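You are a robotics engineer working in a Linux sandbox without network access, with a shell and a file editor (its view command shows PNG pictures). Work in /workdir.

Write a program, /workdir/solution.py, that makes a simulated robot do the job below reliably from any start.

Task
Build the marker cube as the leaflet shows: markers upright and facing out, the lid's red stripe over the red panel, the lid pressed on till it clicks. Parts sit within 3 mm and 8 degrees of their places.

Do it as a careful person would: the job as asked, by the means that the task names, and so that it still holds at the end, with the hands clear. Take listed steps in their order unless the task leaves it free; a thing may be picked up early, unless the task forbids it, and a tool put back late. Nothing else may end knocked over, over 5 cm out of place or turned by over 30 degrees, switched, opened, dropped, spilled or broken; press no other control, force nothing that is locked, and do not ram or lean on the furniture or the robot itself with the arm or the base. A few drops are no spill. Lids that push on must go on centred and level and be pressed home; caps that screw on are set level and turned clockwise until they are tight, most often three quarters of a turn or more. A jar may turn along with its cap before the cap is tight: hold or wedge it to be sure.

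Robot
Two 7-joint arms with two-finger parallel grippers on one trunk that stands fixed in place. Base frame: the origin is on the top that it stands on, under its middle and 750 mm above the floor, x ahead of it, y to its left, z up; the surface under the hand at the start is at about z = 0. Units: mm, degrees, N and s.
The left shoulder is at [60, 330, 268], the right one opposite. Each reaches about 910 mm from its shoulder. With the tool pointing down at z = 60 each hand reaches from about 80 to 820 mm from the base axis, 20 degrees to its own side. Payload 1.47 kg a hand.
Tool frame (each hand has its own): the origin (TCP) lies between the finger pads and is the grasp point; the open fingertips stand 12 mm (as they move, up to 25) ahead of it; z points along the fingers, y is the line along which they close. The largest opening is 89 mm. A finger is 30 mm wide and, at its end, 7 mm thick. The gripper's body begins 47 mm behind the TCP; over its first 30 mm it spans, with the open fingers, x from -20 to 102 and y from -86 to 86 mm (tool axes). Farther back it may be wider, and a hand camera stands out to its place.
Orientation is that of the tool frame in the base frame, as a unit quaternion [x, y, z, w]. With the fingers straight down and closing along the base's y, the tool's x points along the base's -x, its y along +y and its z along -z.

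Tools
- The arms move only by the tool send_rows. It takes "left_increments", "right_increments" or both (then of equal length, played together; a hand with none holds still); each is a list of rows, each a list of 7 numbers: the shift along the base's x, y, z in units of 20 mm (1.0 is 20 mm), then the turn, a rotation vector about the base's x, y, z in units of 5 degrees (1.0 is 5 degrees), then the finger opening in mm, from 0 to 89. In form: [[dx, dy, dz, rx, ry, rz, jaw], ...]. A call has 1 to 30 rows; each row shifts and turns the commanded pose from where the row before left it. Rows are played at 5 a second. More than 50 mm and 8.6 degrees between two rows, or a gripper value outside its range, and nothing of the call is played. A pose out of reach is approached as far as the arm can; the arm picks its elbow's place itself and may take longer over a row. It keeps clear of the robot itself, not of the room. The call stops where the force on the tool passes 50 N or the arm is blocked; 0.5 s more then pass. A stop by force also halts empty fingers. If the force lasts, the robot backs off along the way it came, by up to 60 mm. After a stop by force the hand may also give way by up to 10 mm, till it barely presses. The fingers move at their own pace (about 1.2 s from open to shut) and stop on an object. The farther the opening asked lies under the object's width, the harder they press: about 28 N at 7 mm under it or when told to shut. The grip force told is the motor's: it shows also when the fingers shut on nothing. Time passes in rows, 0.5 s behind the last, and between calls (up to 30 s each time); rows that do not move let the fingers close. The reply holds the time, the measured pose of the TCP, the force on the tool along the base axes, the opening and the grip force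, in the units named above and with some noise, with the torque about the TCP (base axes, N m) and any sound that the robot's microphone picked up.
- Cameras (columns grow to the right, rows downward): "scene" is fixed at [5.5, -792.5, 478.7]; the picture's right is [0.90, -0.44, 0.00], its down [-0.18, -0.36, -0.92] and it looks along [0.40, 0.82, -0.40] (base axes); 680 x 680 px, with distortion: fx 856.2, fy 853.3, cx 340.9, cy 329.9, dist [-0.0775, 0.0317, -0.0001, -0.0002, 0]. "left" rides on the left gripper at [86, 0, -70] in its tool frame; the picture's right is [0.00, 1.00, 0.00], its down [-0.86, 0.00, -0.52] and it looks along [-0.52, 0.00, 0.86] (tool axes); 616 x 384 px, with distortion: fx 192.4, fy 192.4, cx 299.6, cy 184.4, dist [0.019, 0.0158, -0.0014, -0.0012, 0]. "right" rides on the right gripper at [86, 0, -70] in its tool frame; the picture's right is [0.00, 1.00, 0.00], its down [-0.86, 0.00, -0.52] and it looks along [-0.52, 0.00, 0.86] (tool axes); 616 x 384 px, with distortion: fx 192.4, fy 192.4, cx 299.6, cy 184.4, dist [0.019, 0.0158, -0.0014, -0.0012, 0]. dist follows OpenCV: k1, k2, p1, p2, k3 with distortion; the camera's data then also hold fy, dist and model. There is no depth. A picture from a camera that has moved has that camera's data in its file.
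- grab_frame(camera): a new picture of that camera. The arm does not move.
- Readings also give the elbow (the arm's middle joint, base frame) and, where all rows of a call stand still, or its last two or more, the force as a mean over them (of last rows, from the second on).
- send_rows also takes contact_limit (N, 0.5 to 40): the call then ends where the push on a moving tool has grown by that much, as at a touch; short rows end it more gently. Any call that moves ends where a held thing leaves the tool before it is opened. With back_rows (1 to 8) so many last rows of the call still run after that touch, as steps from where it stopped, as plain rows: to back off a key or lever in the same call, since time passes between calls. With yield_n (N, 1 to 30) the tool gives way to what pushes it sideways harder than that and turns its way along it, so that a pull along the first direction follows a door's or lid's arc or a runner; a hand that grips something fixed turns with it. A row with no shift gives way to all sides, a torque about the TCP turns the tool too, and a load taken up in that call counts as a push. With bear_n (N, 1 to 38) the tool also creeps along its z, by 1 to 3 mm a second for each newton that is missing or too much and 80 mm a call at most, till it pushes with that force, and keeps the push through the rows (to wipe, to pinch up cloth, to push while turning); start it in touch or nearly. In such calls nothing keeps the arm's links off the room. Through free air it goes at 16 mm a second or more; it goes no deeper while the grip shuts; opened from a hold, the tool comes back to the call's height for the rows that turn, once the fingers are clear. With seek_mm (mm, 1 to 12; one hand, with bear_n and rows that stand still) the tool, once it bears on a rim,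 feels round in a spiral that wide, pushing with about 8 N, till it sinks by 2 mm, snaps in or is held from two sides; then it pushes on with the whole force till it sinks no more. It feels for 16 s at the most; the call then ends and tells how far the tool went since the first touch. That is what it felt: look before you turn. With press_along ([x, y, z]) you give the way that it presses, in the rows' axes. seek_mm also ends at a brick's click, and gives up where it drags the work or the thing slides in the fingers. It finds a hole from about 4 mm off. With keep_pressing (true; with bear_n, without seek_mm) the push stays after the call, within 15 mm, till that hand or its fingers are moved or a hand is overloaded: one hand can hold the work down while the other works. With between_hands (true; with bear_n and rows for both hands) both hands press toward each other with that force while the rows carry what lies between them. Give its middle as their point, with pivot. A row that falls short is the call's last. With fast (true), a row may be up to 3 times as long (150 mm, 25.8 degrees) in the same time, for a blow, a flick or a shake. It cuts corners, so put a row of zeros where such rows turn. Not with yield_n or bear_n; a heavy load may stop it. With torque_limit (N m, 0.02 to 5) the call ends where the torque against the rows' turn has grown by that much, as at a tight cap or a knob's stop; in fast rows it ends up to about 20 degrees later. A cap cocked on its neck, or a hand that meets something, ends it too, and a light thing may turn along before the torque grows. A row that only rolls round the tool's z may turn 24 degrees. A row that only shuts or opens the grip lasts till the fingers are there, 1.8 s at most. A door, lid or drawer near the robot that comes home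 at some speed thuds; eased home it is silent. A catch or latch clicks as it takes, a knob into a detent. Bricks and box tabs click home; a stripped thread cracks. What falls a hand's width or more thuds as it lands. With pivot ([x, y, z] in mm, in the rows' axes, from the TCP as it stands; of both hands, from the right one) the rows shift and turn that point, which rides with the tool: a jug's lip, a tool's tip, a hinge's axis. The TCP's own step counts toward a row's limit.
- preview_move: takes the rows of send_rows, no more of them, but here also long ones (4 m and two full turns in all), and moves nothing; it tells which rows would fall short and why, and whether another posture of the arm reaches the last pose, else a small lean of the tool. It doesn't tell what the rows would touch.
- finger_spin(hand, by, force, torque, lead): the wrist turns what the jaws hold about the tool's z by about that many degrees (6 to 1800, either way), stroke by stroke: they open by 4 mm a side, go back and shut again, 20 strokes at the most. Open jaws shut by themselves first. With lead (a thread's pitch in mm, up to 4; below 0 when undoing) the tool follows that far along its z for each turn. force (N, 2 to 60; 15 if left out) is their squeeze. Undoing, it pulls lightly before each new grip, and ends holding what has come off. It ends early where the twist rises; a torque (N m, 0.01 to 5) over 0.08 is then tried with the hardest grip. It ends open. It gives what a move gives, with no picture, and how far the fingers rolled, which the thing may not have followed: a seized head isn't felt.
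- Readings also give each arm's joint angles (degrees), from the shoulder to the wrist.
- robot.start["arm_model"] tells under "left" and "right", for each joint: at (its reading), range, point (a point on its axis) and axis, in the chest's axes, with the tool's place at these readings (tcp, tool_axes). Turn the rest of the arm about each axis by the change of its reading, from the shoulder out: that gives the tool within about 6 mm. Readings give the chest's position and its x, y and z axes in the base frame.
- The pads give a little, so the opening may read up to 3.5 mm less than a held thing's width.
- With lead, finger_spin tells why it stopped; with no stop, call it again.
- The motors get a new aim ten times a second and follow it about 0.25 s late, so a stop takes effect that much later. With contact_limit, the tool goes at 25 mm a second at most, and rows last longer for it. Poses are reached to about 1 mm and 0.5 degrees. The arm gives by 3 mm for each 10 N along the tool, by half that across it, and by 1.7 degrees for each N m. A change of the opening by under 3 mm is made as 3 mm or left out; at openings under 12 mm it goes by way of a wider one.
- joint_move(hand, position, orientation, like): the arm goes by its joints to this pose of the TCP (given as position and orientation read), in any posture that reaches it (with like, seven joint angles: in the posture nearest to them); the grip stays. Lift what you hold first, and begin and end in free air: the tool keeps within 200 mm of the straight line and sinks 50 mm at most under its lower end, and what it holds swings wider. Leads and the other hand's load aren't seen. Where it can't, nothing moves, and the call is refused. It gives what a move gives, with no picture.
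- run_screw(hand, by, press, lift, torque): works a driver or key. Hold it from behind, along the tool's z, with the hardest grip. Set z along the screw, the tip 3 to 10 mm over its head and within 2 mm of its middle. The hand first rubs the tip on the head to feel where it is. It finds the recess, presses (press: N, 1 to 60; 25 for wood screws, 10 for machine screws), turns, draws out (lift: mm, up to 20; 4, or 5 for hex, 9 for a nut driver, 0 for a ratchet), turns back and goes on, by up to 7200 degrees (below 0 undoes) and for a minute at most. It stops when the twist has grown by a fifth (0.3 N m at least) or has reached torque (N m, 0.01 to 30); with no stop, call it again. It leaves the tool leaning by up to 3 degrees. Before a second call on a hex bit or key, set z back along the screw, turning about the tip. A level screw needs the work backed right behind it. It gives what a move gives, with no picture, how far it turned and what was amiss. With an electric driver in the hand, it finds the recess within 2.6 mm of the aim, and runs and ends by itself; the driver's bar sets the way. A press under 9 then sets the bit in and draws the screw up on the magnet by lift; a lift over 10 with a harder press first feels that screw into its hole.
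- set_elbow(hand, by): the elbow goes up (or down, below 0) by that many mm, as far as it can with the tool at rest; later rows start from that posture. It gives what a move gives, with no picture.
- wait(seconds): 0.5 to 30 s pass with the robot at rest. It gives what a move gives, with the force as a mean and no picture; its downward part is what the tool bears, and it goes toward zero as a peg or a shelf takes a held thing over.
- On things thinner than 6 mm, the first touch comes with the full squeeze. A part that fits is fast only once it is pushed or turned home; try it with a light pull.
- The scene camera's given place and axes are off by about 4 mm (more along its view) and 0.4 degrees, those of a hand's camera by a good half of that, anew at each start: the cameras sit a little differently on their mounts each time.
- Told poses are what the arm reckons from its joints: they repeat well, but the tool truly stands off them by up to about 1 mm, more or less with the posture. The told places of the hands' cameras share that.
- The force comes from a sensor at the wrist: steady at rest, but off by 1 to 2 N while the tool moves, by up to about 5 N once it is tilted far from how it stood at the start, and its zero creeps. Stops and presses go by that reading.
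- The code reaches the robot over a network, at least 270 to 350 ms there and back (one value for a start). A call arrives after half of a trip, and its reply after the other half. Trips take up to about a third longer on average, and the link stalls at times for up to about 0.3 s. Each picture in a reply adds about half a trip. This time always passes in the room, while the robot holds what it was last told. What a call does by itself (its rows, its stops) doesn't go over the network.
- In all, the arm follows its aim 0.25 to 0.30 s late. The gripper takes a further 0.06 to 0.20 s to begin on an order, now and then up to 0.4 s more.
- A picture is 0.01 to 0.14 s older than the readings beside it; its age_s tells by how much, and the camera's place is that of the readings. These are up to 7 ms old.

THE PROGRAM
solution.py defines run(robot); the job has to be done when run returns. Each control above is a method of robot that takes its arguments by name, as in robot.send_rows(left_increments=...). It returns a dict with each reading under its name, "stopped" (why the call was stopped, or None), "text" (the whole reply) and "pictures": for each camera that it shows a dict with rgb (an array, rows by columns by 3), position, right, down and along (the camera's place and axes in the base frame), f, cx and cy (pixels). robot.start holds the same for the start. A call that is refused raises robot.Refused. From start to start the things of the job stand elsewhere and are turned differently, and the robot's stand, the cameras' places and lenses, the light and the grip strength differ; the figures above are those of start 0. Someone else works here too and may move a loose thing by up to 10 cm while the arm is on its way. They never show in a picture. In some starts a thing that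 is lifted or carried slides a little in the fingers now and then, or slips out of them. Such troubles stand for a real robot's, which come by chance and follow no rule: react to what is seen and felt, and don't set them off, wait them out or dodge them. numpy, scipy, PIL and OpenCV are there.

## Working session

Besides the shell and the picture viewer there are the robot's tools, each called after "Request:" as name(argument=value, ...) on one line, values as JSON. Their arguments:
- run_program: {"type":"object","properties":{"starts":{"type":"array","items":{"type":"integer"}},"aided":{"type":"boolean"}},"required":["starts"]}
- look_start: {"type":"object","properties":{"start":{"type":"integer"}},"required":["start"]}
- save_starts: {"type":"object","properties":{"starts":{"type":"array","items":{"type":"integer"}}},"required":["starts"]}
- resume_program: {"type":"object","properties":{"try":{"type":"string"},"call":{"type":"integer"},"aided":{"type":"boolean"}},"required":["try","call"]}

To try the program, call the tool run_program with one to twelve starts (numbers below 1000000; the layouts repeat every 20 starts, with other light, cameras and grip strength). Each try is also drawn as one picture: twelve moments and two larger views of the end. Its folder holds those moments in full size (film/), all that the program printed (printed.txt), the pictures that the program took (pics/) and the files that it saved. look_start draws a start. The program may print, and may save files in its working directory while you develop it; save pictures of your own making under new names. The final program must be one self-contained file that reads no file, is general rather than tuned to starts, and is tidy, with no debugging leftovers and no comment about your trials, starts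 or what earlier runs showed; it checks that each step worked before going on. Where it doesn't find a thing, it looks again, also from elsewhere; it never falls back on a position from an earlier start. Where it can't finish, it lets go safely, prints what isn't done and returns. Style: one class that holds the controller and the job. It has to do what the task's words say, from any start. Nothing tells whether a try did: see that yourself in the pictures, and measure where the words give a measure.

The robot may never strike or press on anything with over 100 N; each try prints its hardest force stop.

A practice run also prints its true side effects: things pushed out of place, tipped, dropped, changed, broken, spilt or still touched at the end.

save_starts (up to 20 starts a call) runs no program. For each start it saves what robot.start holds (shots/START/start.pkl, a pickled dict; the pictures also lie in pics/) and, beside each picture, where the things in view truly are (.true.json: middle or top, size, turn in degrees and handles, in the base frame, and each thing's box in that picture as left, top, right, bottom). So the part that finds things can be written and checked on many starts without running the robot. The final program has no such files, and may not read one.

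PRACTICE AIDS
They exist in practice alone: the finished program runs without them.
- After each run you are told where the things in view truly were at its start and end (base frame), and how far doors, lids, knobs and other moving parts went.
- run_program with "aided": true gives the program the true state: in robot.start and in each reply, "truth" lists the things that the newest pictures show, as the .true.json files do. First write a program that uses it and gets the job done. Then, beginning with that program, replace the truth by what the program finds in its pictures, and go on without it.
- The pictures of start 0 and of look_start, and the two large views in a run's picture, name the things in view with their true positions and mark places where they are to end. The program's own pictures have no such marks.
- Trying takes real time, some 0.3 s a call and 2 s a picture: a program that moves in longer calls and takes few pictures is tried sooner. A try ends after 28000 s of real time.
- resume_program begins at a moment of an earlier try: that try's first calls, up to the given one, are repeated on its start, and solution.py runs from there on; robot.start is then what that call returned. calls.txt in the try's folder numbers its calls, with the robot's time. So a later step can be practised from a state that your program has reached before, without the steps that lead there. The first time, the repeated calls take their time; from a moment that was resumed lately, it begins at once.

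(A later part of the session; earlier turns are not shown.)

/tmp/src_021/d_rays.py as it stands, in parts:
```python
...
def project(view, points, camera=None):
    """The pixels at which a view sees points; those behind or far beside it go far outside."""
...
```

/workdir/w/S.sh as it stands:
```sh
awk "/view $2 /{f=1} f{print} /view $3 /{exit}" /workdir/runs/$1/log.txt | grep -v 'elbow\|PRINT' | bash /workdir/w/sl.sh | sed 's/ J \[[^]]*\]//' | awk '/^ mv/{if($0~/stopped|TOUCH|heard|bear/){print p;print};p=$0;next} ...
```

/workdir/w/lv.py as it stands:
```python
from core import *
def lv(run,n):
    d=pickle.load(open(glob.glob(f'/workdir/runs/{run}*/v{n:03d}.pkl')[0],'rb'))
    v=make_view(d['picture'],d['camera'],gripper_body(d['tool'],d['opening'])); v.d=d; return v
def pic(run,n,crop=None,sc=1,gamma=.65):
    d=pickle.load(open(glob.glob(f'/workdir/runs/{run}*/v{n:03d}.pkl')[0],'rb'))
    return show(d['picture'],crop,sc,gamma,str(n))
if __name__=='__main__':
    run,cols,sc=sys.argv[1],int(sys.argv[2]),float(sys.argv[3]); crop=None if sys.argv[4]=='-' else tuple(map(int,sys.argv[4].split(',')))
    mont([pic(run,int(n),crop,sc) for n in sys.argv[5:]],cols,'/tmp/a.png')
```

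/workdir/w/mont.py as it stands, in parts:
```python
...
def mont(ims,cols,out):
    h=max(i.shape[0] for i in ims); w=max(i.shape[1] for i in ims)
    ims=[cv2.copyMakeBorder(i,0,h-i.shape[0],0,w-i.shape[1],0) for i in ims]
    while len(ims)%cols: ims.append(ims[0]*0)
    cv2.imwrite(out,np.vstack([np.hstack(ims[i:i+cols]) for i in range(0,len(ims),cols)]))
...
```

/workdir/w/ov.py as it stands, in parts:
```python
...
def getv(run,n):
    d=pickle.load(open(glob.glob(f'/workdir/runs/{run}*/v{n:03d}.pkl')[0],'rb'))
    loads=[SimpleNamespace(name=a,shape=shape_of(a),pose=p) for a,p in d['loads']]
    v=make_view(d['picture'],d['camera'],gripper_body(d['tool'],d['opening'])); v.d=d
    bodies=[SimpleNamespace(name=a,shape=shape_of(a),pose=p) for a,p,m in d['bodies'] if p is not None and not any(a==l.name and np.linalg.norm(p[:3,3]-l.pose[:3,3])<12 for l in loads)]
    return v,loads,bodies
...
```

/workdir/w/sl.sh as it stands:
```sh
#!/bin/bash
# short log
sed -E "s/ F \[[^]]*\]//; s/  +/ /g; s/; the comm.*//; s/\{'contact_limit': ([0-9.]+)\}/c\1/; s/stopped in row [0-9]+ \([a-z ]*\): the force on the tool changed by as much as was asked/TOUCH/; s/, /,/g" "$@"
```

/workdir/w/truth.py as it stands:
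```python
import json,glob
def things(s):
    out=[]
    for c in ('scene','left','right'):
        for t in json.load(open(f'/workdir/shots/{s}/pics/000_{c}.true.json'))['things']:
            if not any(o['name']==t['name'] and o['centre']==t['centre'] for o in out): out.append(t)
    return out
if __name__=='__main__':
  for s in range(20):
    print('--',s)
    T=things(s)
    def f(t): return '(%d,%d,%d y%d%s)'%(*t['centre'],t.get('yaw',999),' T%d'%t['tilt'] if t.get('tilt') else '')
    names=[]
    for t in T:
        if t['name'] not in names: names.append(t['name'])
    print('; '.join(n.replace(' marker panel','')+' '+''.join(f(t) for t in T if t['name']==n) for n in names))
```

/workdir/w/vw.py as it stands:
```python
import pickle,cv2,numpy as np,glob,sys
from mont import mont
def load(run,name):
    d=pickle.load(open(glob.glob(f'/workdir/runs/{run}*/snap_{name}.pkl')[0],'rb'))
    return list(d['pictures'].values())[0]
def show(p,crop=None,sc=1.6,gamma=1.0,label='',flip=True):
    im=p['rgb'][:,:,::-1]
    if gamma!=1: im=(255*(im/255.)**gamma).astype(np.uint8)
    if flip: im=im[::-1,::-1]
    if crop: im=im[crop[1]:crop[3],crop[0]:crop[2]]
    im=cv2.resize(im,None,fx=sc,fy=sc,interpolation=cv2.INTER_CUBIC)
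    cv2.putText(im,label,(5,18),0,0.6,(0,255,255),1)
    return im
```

View /tmp/a.png

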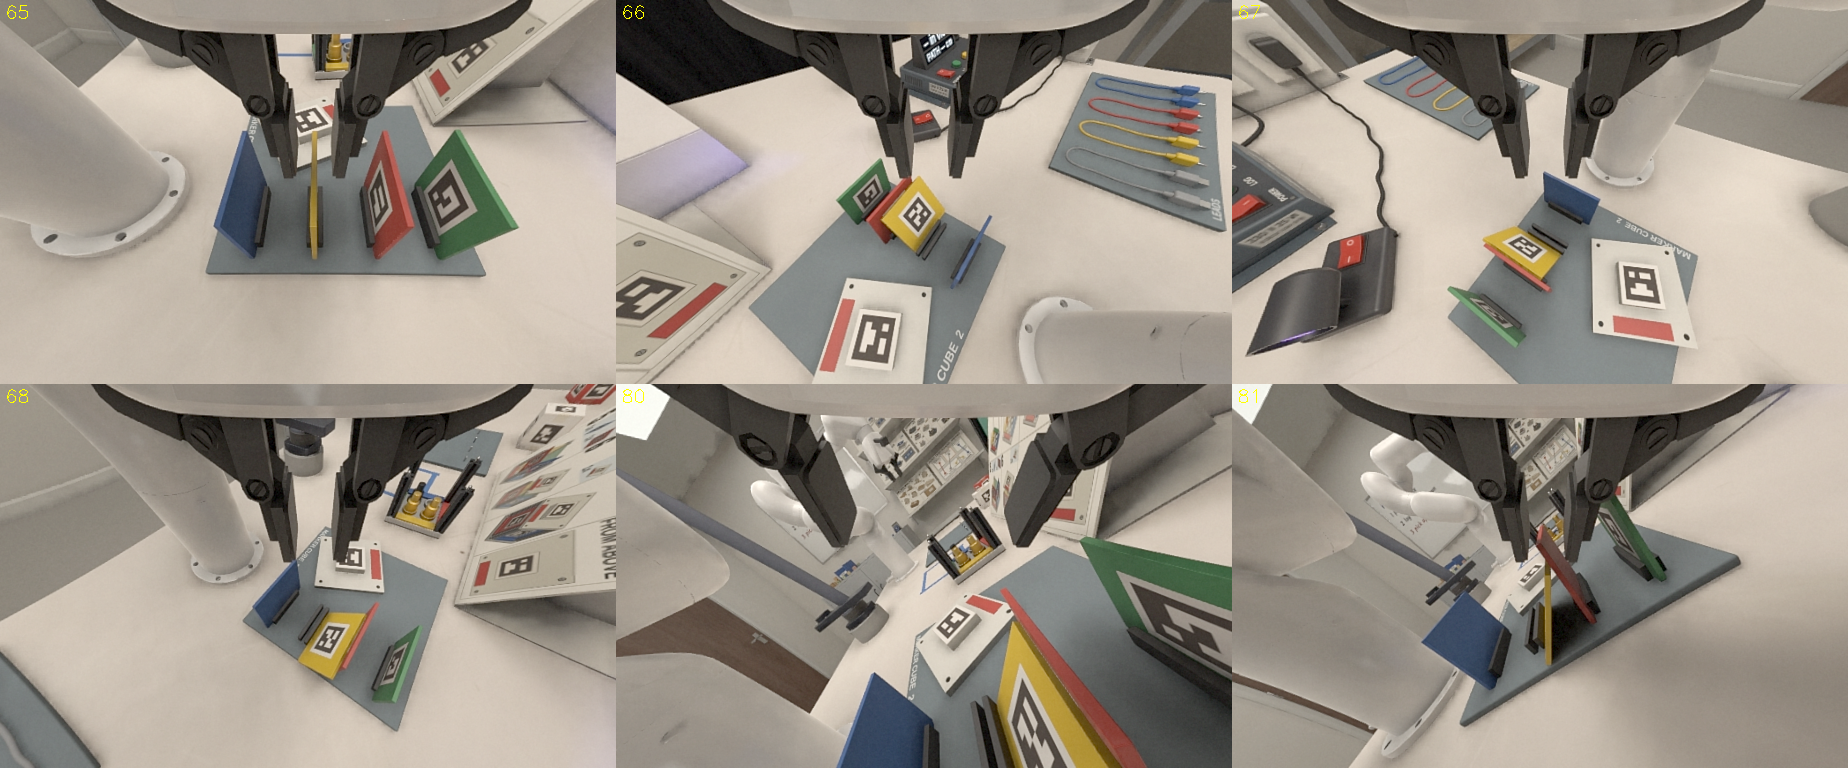

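```bash
cd /workdir/w; python lv.py 022_start315 3 1 - 85 86 87 102 103 105 2>&1 | tail -2; cp /tmp/a.png /tmp/b.png; python lv.py 022_start318 3 1 - 68 69 70 71 72 88;  awk '/view 84 /{f=1} f{print} /view 106 /{exit}' ../runs/022_start315/log.txt | grep -v 'elbow\|PRINT' | bash sl.sh | cut -c1-190 | grep -v '^ view' | awk '/spot|plans|room|sight|TROUBLE|TOUCH|stopped|mv49[0-5]/'
```

```text
sight base (309.99 2.51 0.01 y31.6 t0.0) moved [ 0.6 4. -0.2 -0. -0. -0.4] q 0.02 0.09 674
TROUBLE yellow panel the base is not where it was
TROUBLE yellow panel it slipped out of the fingers
sight blue panel (254.10 -308.90 7.79 y-89.8 t0.0) moved [-5.5 -0.2 0.1 -0. -0. 0.4] q 0.42 0.71 299
sight red panel (369.67 -308.37 8.17 y-90.1 t0.0) moved [-0.2 0.6 0.6 0. 0. -0.3] q 0.95 0.99 609
spot yellow panel ('(275.09 -271.22 8.54 y-78.7 t12.5)',0.97)
sight red panel (369.75 -308.66 8.13 y-90.0 t0.0) moved [ 0.1 -0.3 -0. -0. -0. 0.1] q 0.86 0.98 544
spot blue panel ('(254.29 -306.13 8.59 y-88.7 t0.0)',0.49)
spot blue panel ('(254.42 -306.55 8.48 y-89.2 t0.0)',0.59)
spot base ('(323.47 51.40 0.11 y27.7 t0.0)',0.84)
plans [(17.2,'r',-79,20),(19.4,'r',-259,35),(20.3,'l',-259,-20),(25.0,'r',-259,-20)]
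room yellow panel 50.0
plans [(17.2,'r',-79,20),(19.4,'r',-259,35),(20.3,'l',-259,-20),(25.0,'r',-259,-20)]
sight yellow panel (275.73 -271.78 8.01 y-78.8 t12.7) moved [ 0.6 -0.6 -0.5 -0.2 -0.3 -0.1] q 0.96 1.0 150
plans [(17.5,'r',-79,20),(19.5,'r',-259,35),(25.3,'r',-259,-20),(29.6,'r',-79,-35)]
sight yellow panel (275.85 -272.17 7.60 y-78.8 t12.8) moved [ 0.1 -0.4 -0.4 -0.2 -0.1 -0. ] q 0.97 0.99 298
 mv491 r t892 [ 248.8 -255.5 110.7] y-79 e [-0. -0.3 -0.3 0.1 -0.5 -0.3] o 22.4 0.2 J [33,-56,17,180,-12,55,-48] 
 mv492 r t894 [ 259. -266.2 78.8] y-79 e [ 0.4 -0.2 0.7 -0.1 0.3 0.1] o 22.4 0.0 J [46,-45,-12,181,-44,51,-31] c6 
 mv493 r t900 [ 258.6 -266.3 79.1] y-79 e [-0.4 -0.1 0.3 -0.1 0.2 -0.1] o 10.0 22.3 J [46,-45,-12,181,-43,51,-31] 
 mv494 r t902 [ 258.5 -266.3 79. ] y-79 e [-0.5 -0.1 0.2 -0.2 -0.3 -0.1] o 21.9 0.1 J [46,-45,-12,181,-43,51,-31] 
TROUBLE yellow panel the fingers did not close on it properly
 mv495 r t904 [ 258.3 -266.2 155. ] y-79 e [-0.2 0.1 -0.8 0.1 0.1 -0. ] o 21.9 0.1 J [51,-60,-8,174,-33,72,-40] 
plans [(18.9,'r',-79,20),(19.5,'r',-259,35),(20.7,'l',-259,-20),(25.2,'r',-259,-20)]
room yellow panel 50.0
plans [(18.9,'r',-79,20),(19.5,'r',-259,35),(20.7,'l',-259,-20),(25.2,'r',-259,-20)]
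sight yellow panel (278.11 -271.48 7.35 y-78.7 t10.7) moved [ 2.3 0.7 -0.2 -0.3 2.1 0.1] q 0.96 1.0 80
plans [(19.0,'r',-79,20),(25.1,'r',-259,35),(25.2,'r',-259,-20),(26.4,'r',-259,20)]
sight yellow panel (277.95 -271.55 7.56 y-78.9 t10.7) moved [-0.2 -0.1 0.2 -0.1 0. -0.2] q 0.95 0.97 241
TROUBLE yellow panel the fingers did not close on it properly
plans [(19.0,'l',-259,0),(19.7,'l',-259,-20),(20.2,'r',-79,20),(24.9,'r',-259,35)]
room yellow panel 50.0
plans [(19.0,'l',-259,0),(19.7,'l',-259,-20),(20.2,'r',-79,20),(24.9,'r',-259,35)]
```

View /tmp/b.png

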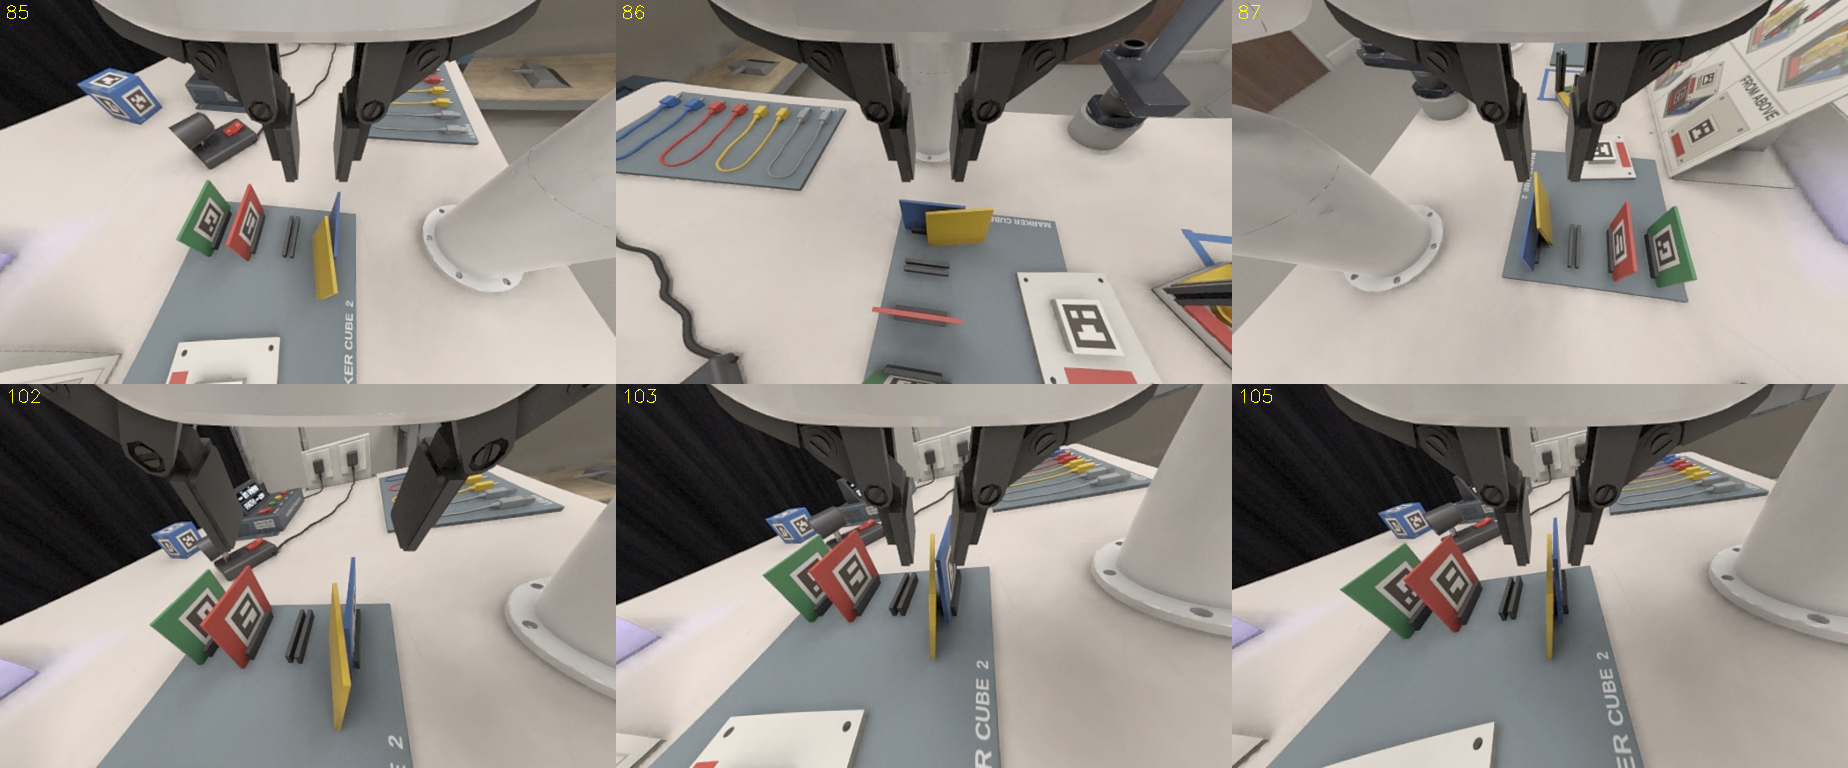

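View /tmp/a.png

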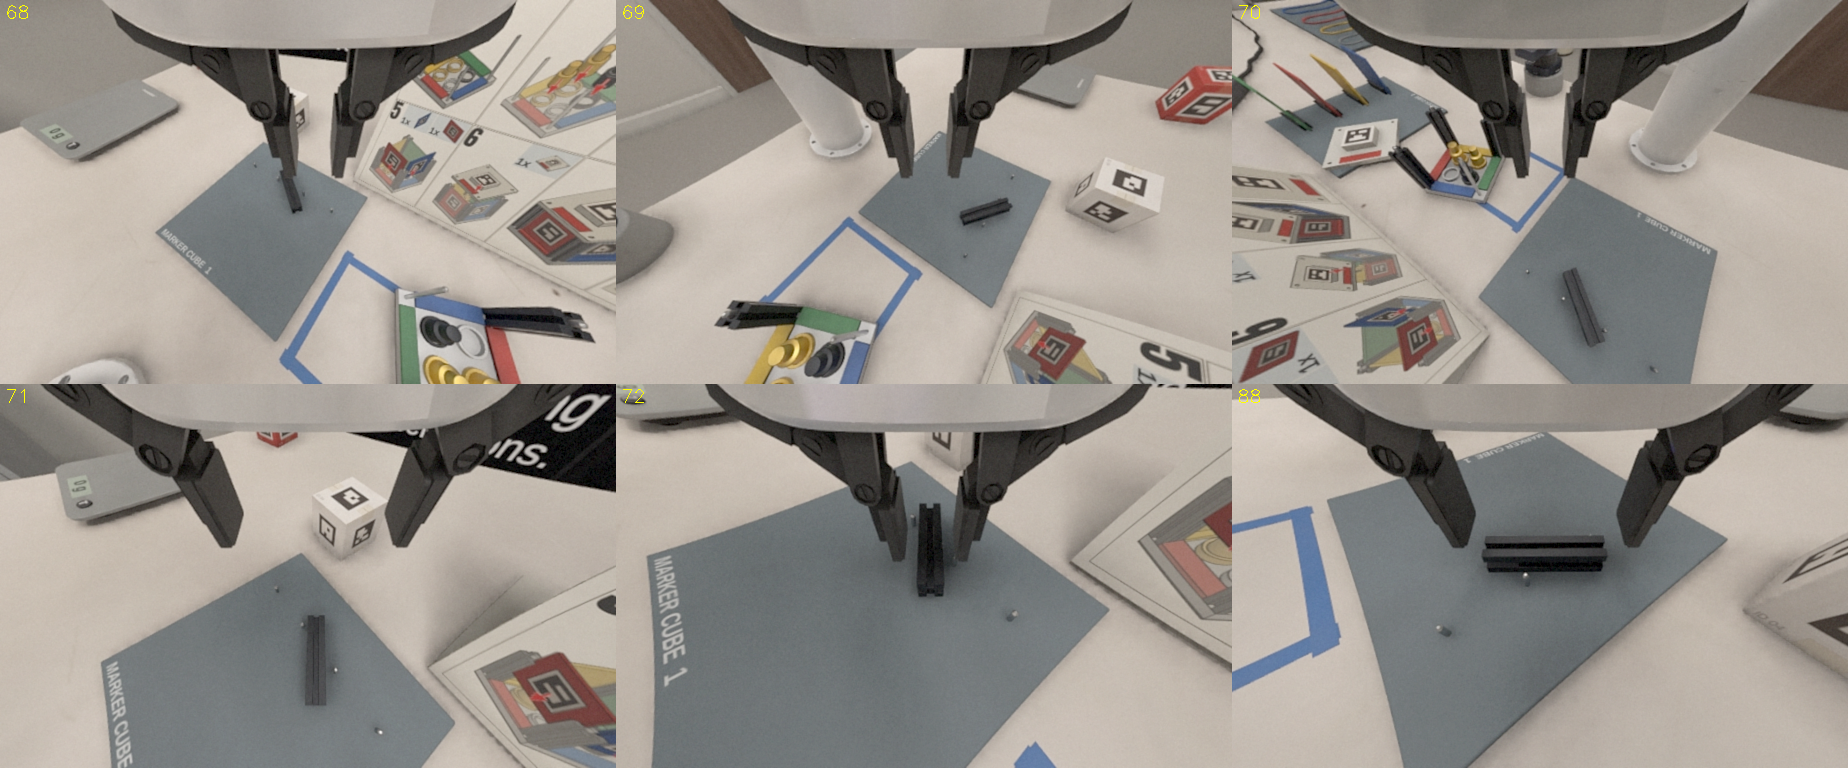

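```bash
cd /workdir/w; cat slips.py; python slips.py 013 014 015 016 017 018 019 020 021 022 2>&1 | cut -c1-170
```

```text
import sys,glob,re
for d in sorted(sum((glob.glob(f'/workdir/runs/{a}*') for a in sys.argv[1:]),[])):
    L=[l for l in open(d+'/log.txt').read().split('\n') if not l.startswith(('PRINT','  view'))]
    for i,l in enumerate(L):
        if l.startswith('TROUBLE') and 'slipped' in l and not any(x.startswith('DROP') for x in L[i-3:i]):
            mv=[x for x in L[:i] if x.startswith('  mv')]
            m=re.match(r'  mv(\d+) (\w) t(\d+) \[([^\]]*)\]',mv[-1]); t=int(m.group(3))
            # grip time
            for x in mv[-2::-1]:
                k=re.match(r'  mv(\d+) (\w) t(\d+) \[([^\]]*)\].* o (\S+) (\S+)',x)
                if k.group(2)==m.group(2):
                    if float(k.group(6))<5: break
                    g=k
            nxt=next((x for x in L[i:i+60] if x.startswith('spot') and "'" in x),'')
            print(d[-12:],l[8:22].split(' it')[0],'dt',t-int(g.group(3)),'at',[round(float(v)) for v in m.group(4).split()],'from',[round(float(v)) for v in g.group(4).split()],'->',re.sub(r'\.\d+','',nxt[nxt.find("'")+1:nxt.rfind("'")]))
015_start203 steel weight i dt 4 at [269, 266, 181] from [220, 390, 60] -> (124 284 -0 y2 t0)
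015_start219 brass weight i dt 6 at [335, 72, 180] from [268, 362, 60] -> (291 144 -0 y3 t0)
018_start223 brass weight i dt 25 at [300, 189, 173] from [271, -36, 197] -> (365 57 10 y101 t90)
018_start227 brass weight i dt 2 at [251, 251, 80] from [251, 252, 60] -> (252 251 7 y0 t0)
018_start229 brass weight i dt 9 at [282, 150, 179] from [377, 385, 29] -> (285 168 0 y-4 t0)
018_start233 brass weight i dt -40 at [440, 370, 88] from [377, 385, 29] -> (441 369 0 y-6 t0)
018_start233 steel weight i dt 1 at [222, 187, 50] from [222, 187, 31] -> (221 202 10 y4 t90)
018_start233 steel weight i dt 7 at [238, 81, 167] from [223, 189, 31] -> (138 77 10 y109 t90)
019_start242 brass weight i dt 14 at [381, -69, 80] from [437, 236, 60] -> (326 284 7 y-3 t0)
019_start242 corner post dt 8 at [296, 157, 186] from [411, 363, 36] -> (276 227 17 y35 t90)
019_start242 red panel dt 3 at [382, -151, 148] from [383, -152, 21] -> (387 -108 1 y177 t82)
019_start246 red panel dt 64 at [227, 185, 201] from [267, -53, 208] -> 
019_start246 red panel dt 36 at [394, 128, 193] from [320, -258, 78] -> (321 122 14 y-147 t2)
019_start246 lid dt 161 at [317, 391, 267] from [316, -74, 41] -> (318 158 0 y123 t0)
019_start246 lid dt 83 at [311, 308, 220] from [261, 383, 40] -> (318 157 0 y124 t0)
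019_start251 brass weight i dt 4 at [286, 412, 180] from [286, 413, 59] -> (280 404 7 y-2 t0)
019_start251 corner post dt 5 at [321, 178, 205] from [393, 391, 85] -> (332 209 7 y40 t0)
021_start281 yellow panel i dt 4 at [315, -358, 198] from [315, -358, 78] -> (283 -431 7 y-125 t90)
021_start282 corner post dt 8 at [420, 56, 204] from [376, 311, 84] -> (412 91 -0 y-3 t0)
021_start282 lid dt 3 at [332, -224, 160] from [332, -224, 40] -> (332 -221 8 y83 t0)
021_start290 lid dt 6 at [385, -94, 167] from [390, -115, 40] -> (388 -116 7 y-167 t6)
021_start295 corner post dt 6 at [312, 172, 206] from [400, 424, 85] -> (311 174 -0 y29 t0)
021_start295 blue panel dt 6 at [301, -207, 198] from [259, -308, 79] -> (290 -236 12 y-34 t84)
021_start296 corner post dt 6 at [382, 332, 204] from [399, 424, 84] -> (282 338 16 y34 t90)
021_start296 red panel dt 4 at [386, -218, 156] from [387, -218, 36] -> (338 -231 10 y-45 t70)
022_start316 brass weight i dt 11 at [353, 82, 171] from [451, 370, 60] -> (357 79 21 y-3 t0)
022_start316 red panel dt 28 at [402, 23, 192] from [370, -309, 79] -> (442 117 17 y-8 t89)
022_start316 red panel dt 343 at [310, -386, 247] from [270, -54, 210] -> (337 -544 0 y-31 t0)
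022_start318 corner post dt 4 at [391, 335, 155] from [392, 334, 26] -> (362 316 16 y111 t90)
022_start319 yellow panel i dt 3 at [265, -358, 199] from [265, -358, 78] -> (274 -370 9 y-89 t39)
```

```bash
cd /workdir/w; python lv.py 022_start316 4 0.75 - 95 96 97 99 101 103 104 105 106 107 108 111 2>&1 | tail -2;  bash S.sh 022_start316 95 108 | cut -c1-150
```

```text
load [-0.33 0.18 0.08 0.03 0.08 0.05] slide 0 0.0 0.0 0.0 0
sight base (373.05 95.25 -0.26 y76.0 t0.0) moved [-0.1 -0.1 -0.2 0. -0. 0.1] q 0.74 0.92 1441

 mv467 r t852 [418.1 85. 190.4] y-104 e [ 0.6 0. 18.3 -0.4 0.1 -0.2] o 4.1 25.4 c6 TOUCH
 mv468 r t854 [418. 85.3 190.1] y-104 e [ 0.5 -0.2 109. 0. 0. 0.1] o 4.1 25.2 c6 TOUCH
INSERT red panel [0 0] height 101.04 [-0.07 -0.48]
TROUBLE red panel it does not go in
==== red panel
 mv470 r t856 [402.1 21.6 199.9] y-104 e [ 0.3 -0.3 0.9 0. -0.3 0.4] o 3.7 24.9 
 mv471 r t858 [402.2 22.9 191.9] y-104 e [ 0.4 1. 2.9 -0.2 -0. -0.2] o 0.0 22.4 stopped in row 1 (right hand): the held thing left the tool
TROUBLE red panel it slipped out of the fingers
==== red panel
check red panel whole 0.58 [-0.7 0.6 0.4 0. 0. -0. ] part 0.65 0.12 220 [ 0.75 -0.2 -4.67 0.22 0.98 -0.75]
spot red panel ('(442.31 117.69 17.30 y-8.7 t89.1)',0.91)
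plans [(16.1,'r',-99,'s0/0'),(16.1,'l',81,'s0/180'),(17.4,'l',-99,'s0/0'),(19.1,'r',81,'s0/180')]
room red panel 50.0
plans [(16.1,'r',-99,'s0/0'),(16.1,'l',81,'s0/180'),(17.4,'l',-99,'s0/0'),(19.1,'r',81,'s0/180')]
sight red panel (444.34 117.30 17.59 y-9.3 t90.4) moved [ 2. -0.4 0.3 0.9 -2. -1.1] q 0.91 0.94 123
plans [(18.5,'r',-99,'s0/0'),(21.5,'r',81,'s0/180'),(22.5,'r',-9,'s0/270'),(25.6,'r',-9,'s20/270')]
 mv495 r t914 [449.4 80.5 146.6] y-100 e [ 0.7 1.3 -0.1 -0.1 -0.1 -0.3] o 88.7 0.0 
 mv496 r t917 [448.7 78.8 92. ] y-100 e [-0. -0.4 50.7 -0. -0.2 -0.4] o 88.7 0.0 c6 TOUCH
TROUBLE red panel the fingers met something on their way to it
==== red panel
plans [(18.5,'l',81,'s0/180'),(19.8,'l',-99,'s0/0'),(20.0,'r',-99,'s0/0'),(21.5,'r',81,'s0/180')]
room red panel 50.0
plans [(18.5,'l',81,'s0/180'),(19.8,'l',-99,'s0/0'),(20.0,'r',-99,'s0/0'),(21.5,'r',81,'s0/180')]
sight red panel (430.54 44.73 16.42 y170.5 t89.2) moved [-13.8 -72.6 -1.2 71.8 -13.8 164.2] q 0.94 0.98 127
plans [(20.9,'l',80,'s0/0'),(22.1,'l',-100,'s0/180'),(26.4,'l',-190,'s0/270'),(31.6,'l',-10,'s0/90')]
 mv505 l t936 [447.7 78.8 145.3] y81 e [-0.2 0.1 -0.6 0.1 -0.1 0.2] o 88.7 0.1 
 mv506 l t940 [448. 78.3 80.9] y80 e [ 0.1 -0.4 40.2 0. -0.3 -0.3] o 88.7 0.0 c6 TOUCH
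TROUBLE red panel the fingers met something on their way to it
==== red panel
plans [(22.1,'l',-100,'s0/180'),(22.2,'r',-100,'s0/180'),(22.4,'l',80,'s0/0'),(22.6,'r',-10,'s0/90')]
room red panel 50.0
plans [(22.1,'l',-100,'s0/180'),(22.2,'r',-100,'s0/180'),(22.4,'l',80,'s0/0'),(22.6,'r',-10,'s0/90')]
sight red panel (430.74 44.40 15.92 y170.7 t88.7) moved [ 0.2 -0.3 -0.5 0.5 -0.4 -0. ] q 0.94 0.98 94
plans [(22.9,'l',-99,'s0/180'),(23.2,'l',81,'s0/0'),(25.7,'l',-190,'s0/270'),(30.6,'l',-10,'s0/90')]
 mv513 l t953 [447.6 78.3 145.2] y-100 e [-0.4 0.1 0.4 -0.3 0.1 -0.1] o 88.7 0.1 
 mv514 l t957 [447.6 78.3 76.9] y-99 e [-0.4 0.1 36.3 0.1 -0.3 -0.1] o 88.7 0.0 c6 TOUCH
TROUBLE red panel the fingers met something on their way to it
==== red panel
plans [(22.0,'r',-10,'s0/90'),(23.0,'r',-99,'s0/180'),(23.2,'l',81,'s0/0'),(24.4,'l',-99,'s0/180')]
room red panel 50.0
plans [(22.0,'r',-10,'s0/90'),(23.0,'r',-99,'s0/180'),(23.2,'l',81,'s0/0'),(24.4,'l',-99,'s0/180')]
sight red panel (431.69 44.02 15.63 y170.7 t88.6) moved [ 1. -0.4 -0.3 -0.1 -1.2 -0. ] q 0.94 0.98 139
plans [(21.5,'r',-10,'s0/90'),(22.4,'r',-99,'s0/180'),(24.0,'r',81,'s0/0'),(25.1,'r',-10,'s20/90')]
sight red panel (431.76 44.04 15.50 y170.6 t88.4) moved [ 0.1 0. -0.1 -0.2 -1.8 -0.1] q 0.94 0.96 266
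TROUBLE red panel the fingers did not close on it properly
==== red panel
plans [(22.9,'r',-99,'s0/180'),(22.9,'r',-10,'s0/90'),(23.1,'l',81,'s0/0'),(24.4,'l',-99,'s0/180')]
room red panel 50.0
plans [(22.9,'r',-99,'s0/180'),(22.9,'r',-10,'s0/90'),(23.1,'l',81,'s0/0'),(24.4,'l',-99,'s0/180')]
sight red panel (432.09 41.82 18.67 y171.0 t88.7) moved [ 0.3 -2.2 3.2 -0.9 -3.4 0.5] q 0.79 0.82 132
plans [(21.6,'r',-9,'s0/90'),(22.9,'r',-189,'s0/270'),(23.2,'r',-9,'s20/90'),(25.1,'r',-99,'s0/180')]
sight red panel (430.74 42.06 19.64 y170.5 t89.6) moved [ -1.3 0.2 1. -2.6 -10.3 -0.3] q 0.92 0.94 252
TROUBLE ASIDE red panel s0/90
 mv547 r t1021 [433.7 79.3 51.4] y-9 e [-4.2 -1.5 -4.5 -0.7 0.4 0.2] o 74.1 23.2 
 mv548 r t1023 [433.8 80.3 157. ] y-9 e [0.1 1. 0.9 0. 0. 0. ] o 74.1 23.7 ('heard','thud')
 mv550 r t1027 [221.8 -40.8 65.8] y-50 e [-0.7 -0.2 0.2 0. -0. -0. ] o 74.1 23.6 
 mv551 r t1030 [223. -39.6 24. ] y-49 e [ 0.5 1. 3.4 -0.3 -0.1 0. ] o 72.8 26.0 c6 TOUCH
==== red panel
plans [(3.5,'l',41,'s0/0'),(3.7,'r',-139,'s0/180'),(4.5,'l',-139,'s0/180'),(8.4,'l',-229,'s0/270')]
room red panel 50.0
plans [(3.5,'l',41,'s0/0'),(3.7,'r',-139,'s0/180'),(4.5,'l',-139,'s0/180'),(8.4,'l',-229,'s0/270')]
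sight red panel (246.47 -9.90 1.21 y-50.3 t90.0) moved [ 52.1 53.3 -6.9 5.5 -7.2 178.9] q 0.95 0.99 156
plans [(3.1,'l',40,'s0/180'),(4.4,'l',-140,'s0/0'),(8.3,'l',-230,'s0/90'),(8.9,'l',40,'s-20/180')]
sight red panel (246.81 -9.93 1.57 y-50.4 t90.0) moved [ 0.3 -0. 0.4 -0. -0. -0.1] q 0.97 0.99 316
```

View /tmp/a.png

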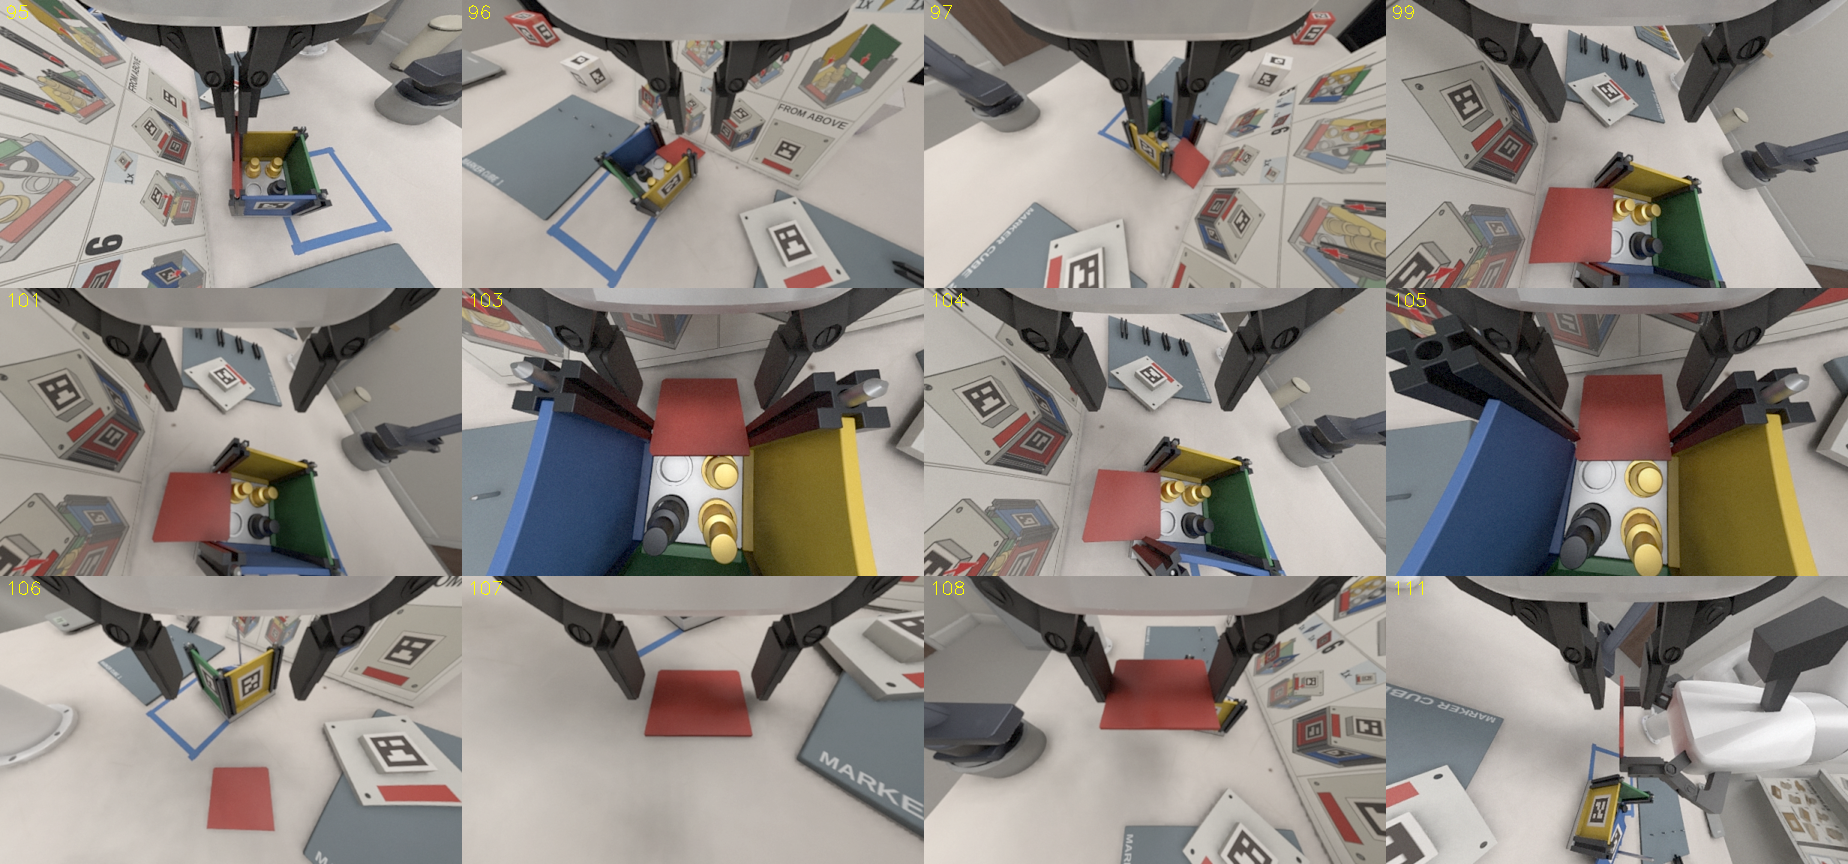

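```bash
cd /workdir/w; cat core.py | head -60; cat ov.py; cat p1.py; grep 'spot corner' ../runs/022_start318/log.txt | head -4
```

```text
import glob
for _f in sorted(glob.glob('/workdir/src/[a-h]_*.py')): exec(compile(open(_f).read(),_f,'exec'))
import sys
from vw import load, show, mont
from truth import things
def cam_of(p):
    T=np.eye(4); T[:3,:3]=Rotation.from_matrix(np.array([p['right'],p['down'],p['along']]).T).as_matrix(); T[:3,3]=p['position']; return T
def rawview(p): return SimpleNamespace(rgb=p['rgb'].astype(np.float32),camera=cam_of(p),focal=np.array([p['f'],p['fy']]),centre=np.array([p['cx'],p['cy']]),dist=np.array(p['dist']))
_T={}
def truth_bodies(s):
    out=[]
    T=list(things(s%20))
    if s%20==0: T.append(dict(name='steel weight',centre=[157,207,28],yaw=0,tilt=0))
    if s%20==3: T.append(dict(name='blue marker panel',centre=[210,-208,45],yaw=-90,tilt=0))
    for t in T:
        n=t['name']
        if 'yaw' not in t: continue
        P=shift(*t['centre'])@turn(z=t['yaw'])
        if n not in _T:
            if n=='cube base': _T[n]=base_shape()
            elif 'weight' in n: _T[n]=weight_shape(YELLOW if 'brass' in n else DARK)
            elif 'post' in n: _T[n]=post_shape()
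            elif 'panel' in n: _T[n]=panel_shape(dict(red=RED,green=GREEN,blue=BLUE,yellow=YELLOW)[n.split()[0]])
            elif n=='cube lid': _T[n]=lid_shape()
            else: continue
        sh=_T[n]
        if t['tilt']==90: P=P@turn(x=90)
        out.append(SimpleNamespace(name=n,shape=sh,pose=P@shift(z=-sh.high[2]/2),tilt=t['tilt']))
    return out
import pickle
def mount_of(start,h):
    T=np.eye(4); T[:3,:3]=Rotation.from_quat(start[h+'_orientation']).as_matrix(); T[:3,3]=start[h+'_position']
    return inverse(T)@cam_of(start['pictures'][h])
def mkview(p,mount,opening=89,corr=np.eye(4)):
    c=cam_of(p); v=make_view(p,c@corr,gripper_body(c@inverse(mount),opening)); v.told=c; return v
def overlay(v,bodies,others=(),sc=3,pad=25,grip=False,label='',gamma=0.7,crop=None):
    im=(255*(v.rgb[:,:,::-1]/255.)**gamma).astype(np.uint8)
    if grip:
        yy,xx=np.mgrid[:384,:616]; d,c,o=cast([v.gripper],v.camera[:3,3],pixel_rays(v,np.stack([xx,yy],-1)))
        im[(o==0).reshape(384,616),2]=150
    im=cv2.resize(im,None,fx=sc,fy=sc,interpolation=cv2.INTER_CUBIC); allp=[]
    for b in bodies:
        e=outline(v,b,[o for o in list(bodies)+list(others) if o is not b])
        if not len(e.local): continue
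        px=project(v,apply(b.pose,e.local)); match_edges(e,px,1.5); er=edge_errors(e,b.pose); allp.append(px)
        for p,w,r in zip(px,e.weight,er): cv2.circle(im,tuple(((p+.5)*sc-.5).round().astype(int).tolist()),1,(0,255,0) if w>.2 and abs(r)<1 else (255,0,255),-1)
    if crop is not None: lo,hi=np.array(crop[:2]),np.array(crop[2:])
    elif allp and not grip: a=np.vstack(allp); lo=np.maximum(a.min(0)-pad,0); hi=a.max(0)+pad
    else: lo,hi=np.array([0,0]),np.array([616,384])
    im=im[int(lo[1]*sc):int(hi[1]*sc),int(lo[0]*sc):int(hi[0]*sc)][::-1,::-1].copy()
    cv2.putText(im,label,(3,14),0,0.5,(0,255,255),1); return im
np.set_printoptions(precision=2,suppress=True,linewidth=200)
# overlay of logged views: python ov.py run cols scale crop ids  (loads + bodies)
from core import *
SH={}
def shape_of(n):
    if not SH:
        SH['base']=base_shape()
        for p in make_parts(): SH[p.name]=p.shape
    return SH[n]
def getv(run,n):
    d=pickle.load(open(glob.glob(f'/workdir/runs/{run}*/v{n:03d}.pkl')[0],'rb'))
    loads=[SimpleNamespace(name=a,shape=shape_of(a),pose=p) for a,p in d['loads']]
    v=make_view(d['picture'],d['camera'],gripper_body(d['tool'],d['opening'])); v.d=d
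    bodies=[SimpleNamespace(name=a,shape=shape_of(a),pose=p) for a,p,m in d['bodies'] if p is not None and not any(a==l.name and np.linalg.norm(p[:3,3]-l.pose[:3,3])<12 for l in loads)]
    return v,loads,bodies
if __name__=='__main__':
    run,cols,sc=sys.argv[1],int(sys.argv[2]),float(sys.argv[3]); crop=None if sys.argv[4]=='-' else tuple(map(int,sys.argv[4].split(',')))
    ims=[]
    for n in sys.argv[5:]:
        v,loads,bodies=getv(run,int(n)); ims.append(overlay(v,loads or bodies,bodies if loads else (),sc=sc,crop=crop,label=n))
    mont(ims,cols,'/tmp/a.png')
import sys; sys.path.insert(0,'/workdir/w')
exec(open('/workdir/solution.py').read())
from core import truth_bodies
log=lambda *a: out.append(a)
for lay in map(int,sys.argv[1:]):
    s=CubeBuilder(SimpleNamespace(start={})); B=truth_bodies(lay); s.base.pose=[b for b in B if b.name=='cube base'][0].pose
    for p in s.parts:
        for b in B:
            if b.name.replace(' marker','').replace('cube ','')==p.name: p.pose=b.pose; p.lost=False; B=[x for x in B if x is not b]; break
    s.back=max(b.pose[0,3] for b in s.bodies())+25; o='L%d '%lay
    for p in s.parts:
        out=[]
        if p.pose is not None:
            r=s.room_around(p)[0]; c=out[0][1][0]
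            o+=' |%s %.1f%s%s r%.0f'%(p.name[:2],c[0],c[1],'p%s'%c[3] if c[3] else '',r)
        p.mounted=True; s.base.shape=shape(s.base.shape.solids+placed(p.shape.solids,p.seat))
    _print(o)
spot corner post ('(401.94 423.72 7.86 y-2.4 t0.0)', 0.84)
spot corner post ('(400.55 254.93 8.01 y94.0 t0.0)', 0.85)
spot corner post ('(400.74 310.45 8.61 y-0.8 t0.0)', 0.8)
spot corner post ('(402.11 368.34 7.34 y-0.4 t0.0)', 0.84)
```

```bash
cd /workdir/w; cat > t2.py <<'EOF'
from ov import *
ims=[]
for n in (71,72,88):
    v,l,b=getv('022_start318',n)
    im=cv2.resize((255*(v.rgb[:,:,::-1]/255.)**.7).astype(np.uint8),None,fx=4,fy=4,interpolation=cv2.INTER_CUBIC)
    P=[]
    for y in (256,312,368,424):
        for z in (8,13,18,23):
            p=project(v,np.array([[400,y,z]]))[0]; P.append(p); cv2.circle(im,tuple(((p+.5)*4-.5).astype(int).tolist()),1,(0,0,255),-1)
    c=np.array(P[:8]).mean(0)*4
    ims.append(im[max(0,int(c[1])-260):int(c[1])+260,max(0,int(c[0])-260):int(c[0])+260][::-1,::-1].copy())
mont(ims,3,'/tmp/a.png')
EOF
python t2.py
```

```text
(no output)
```

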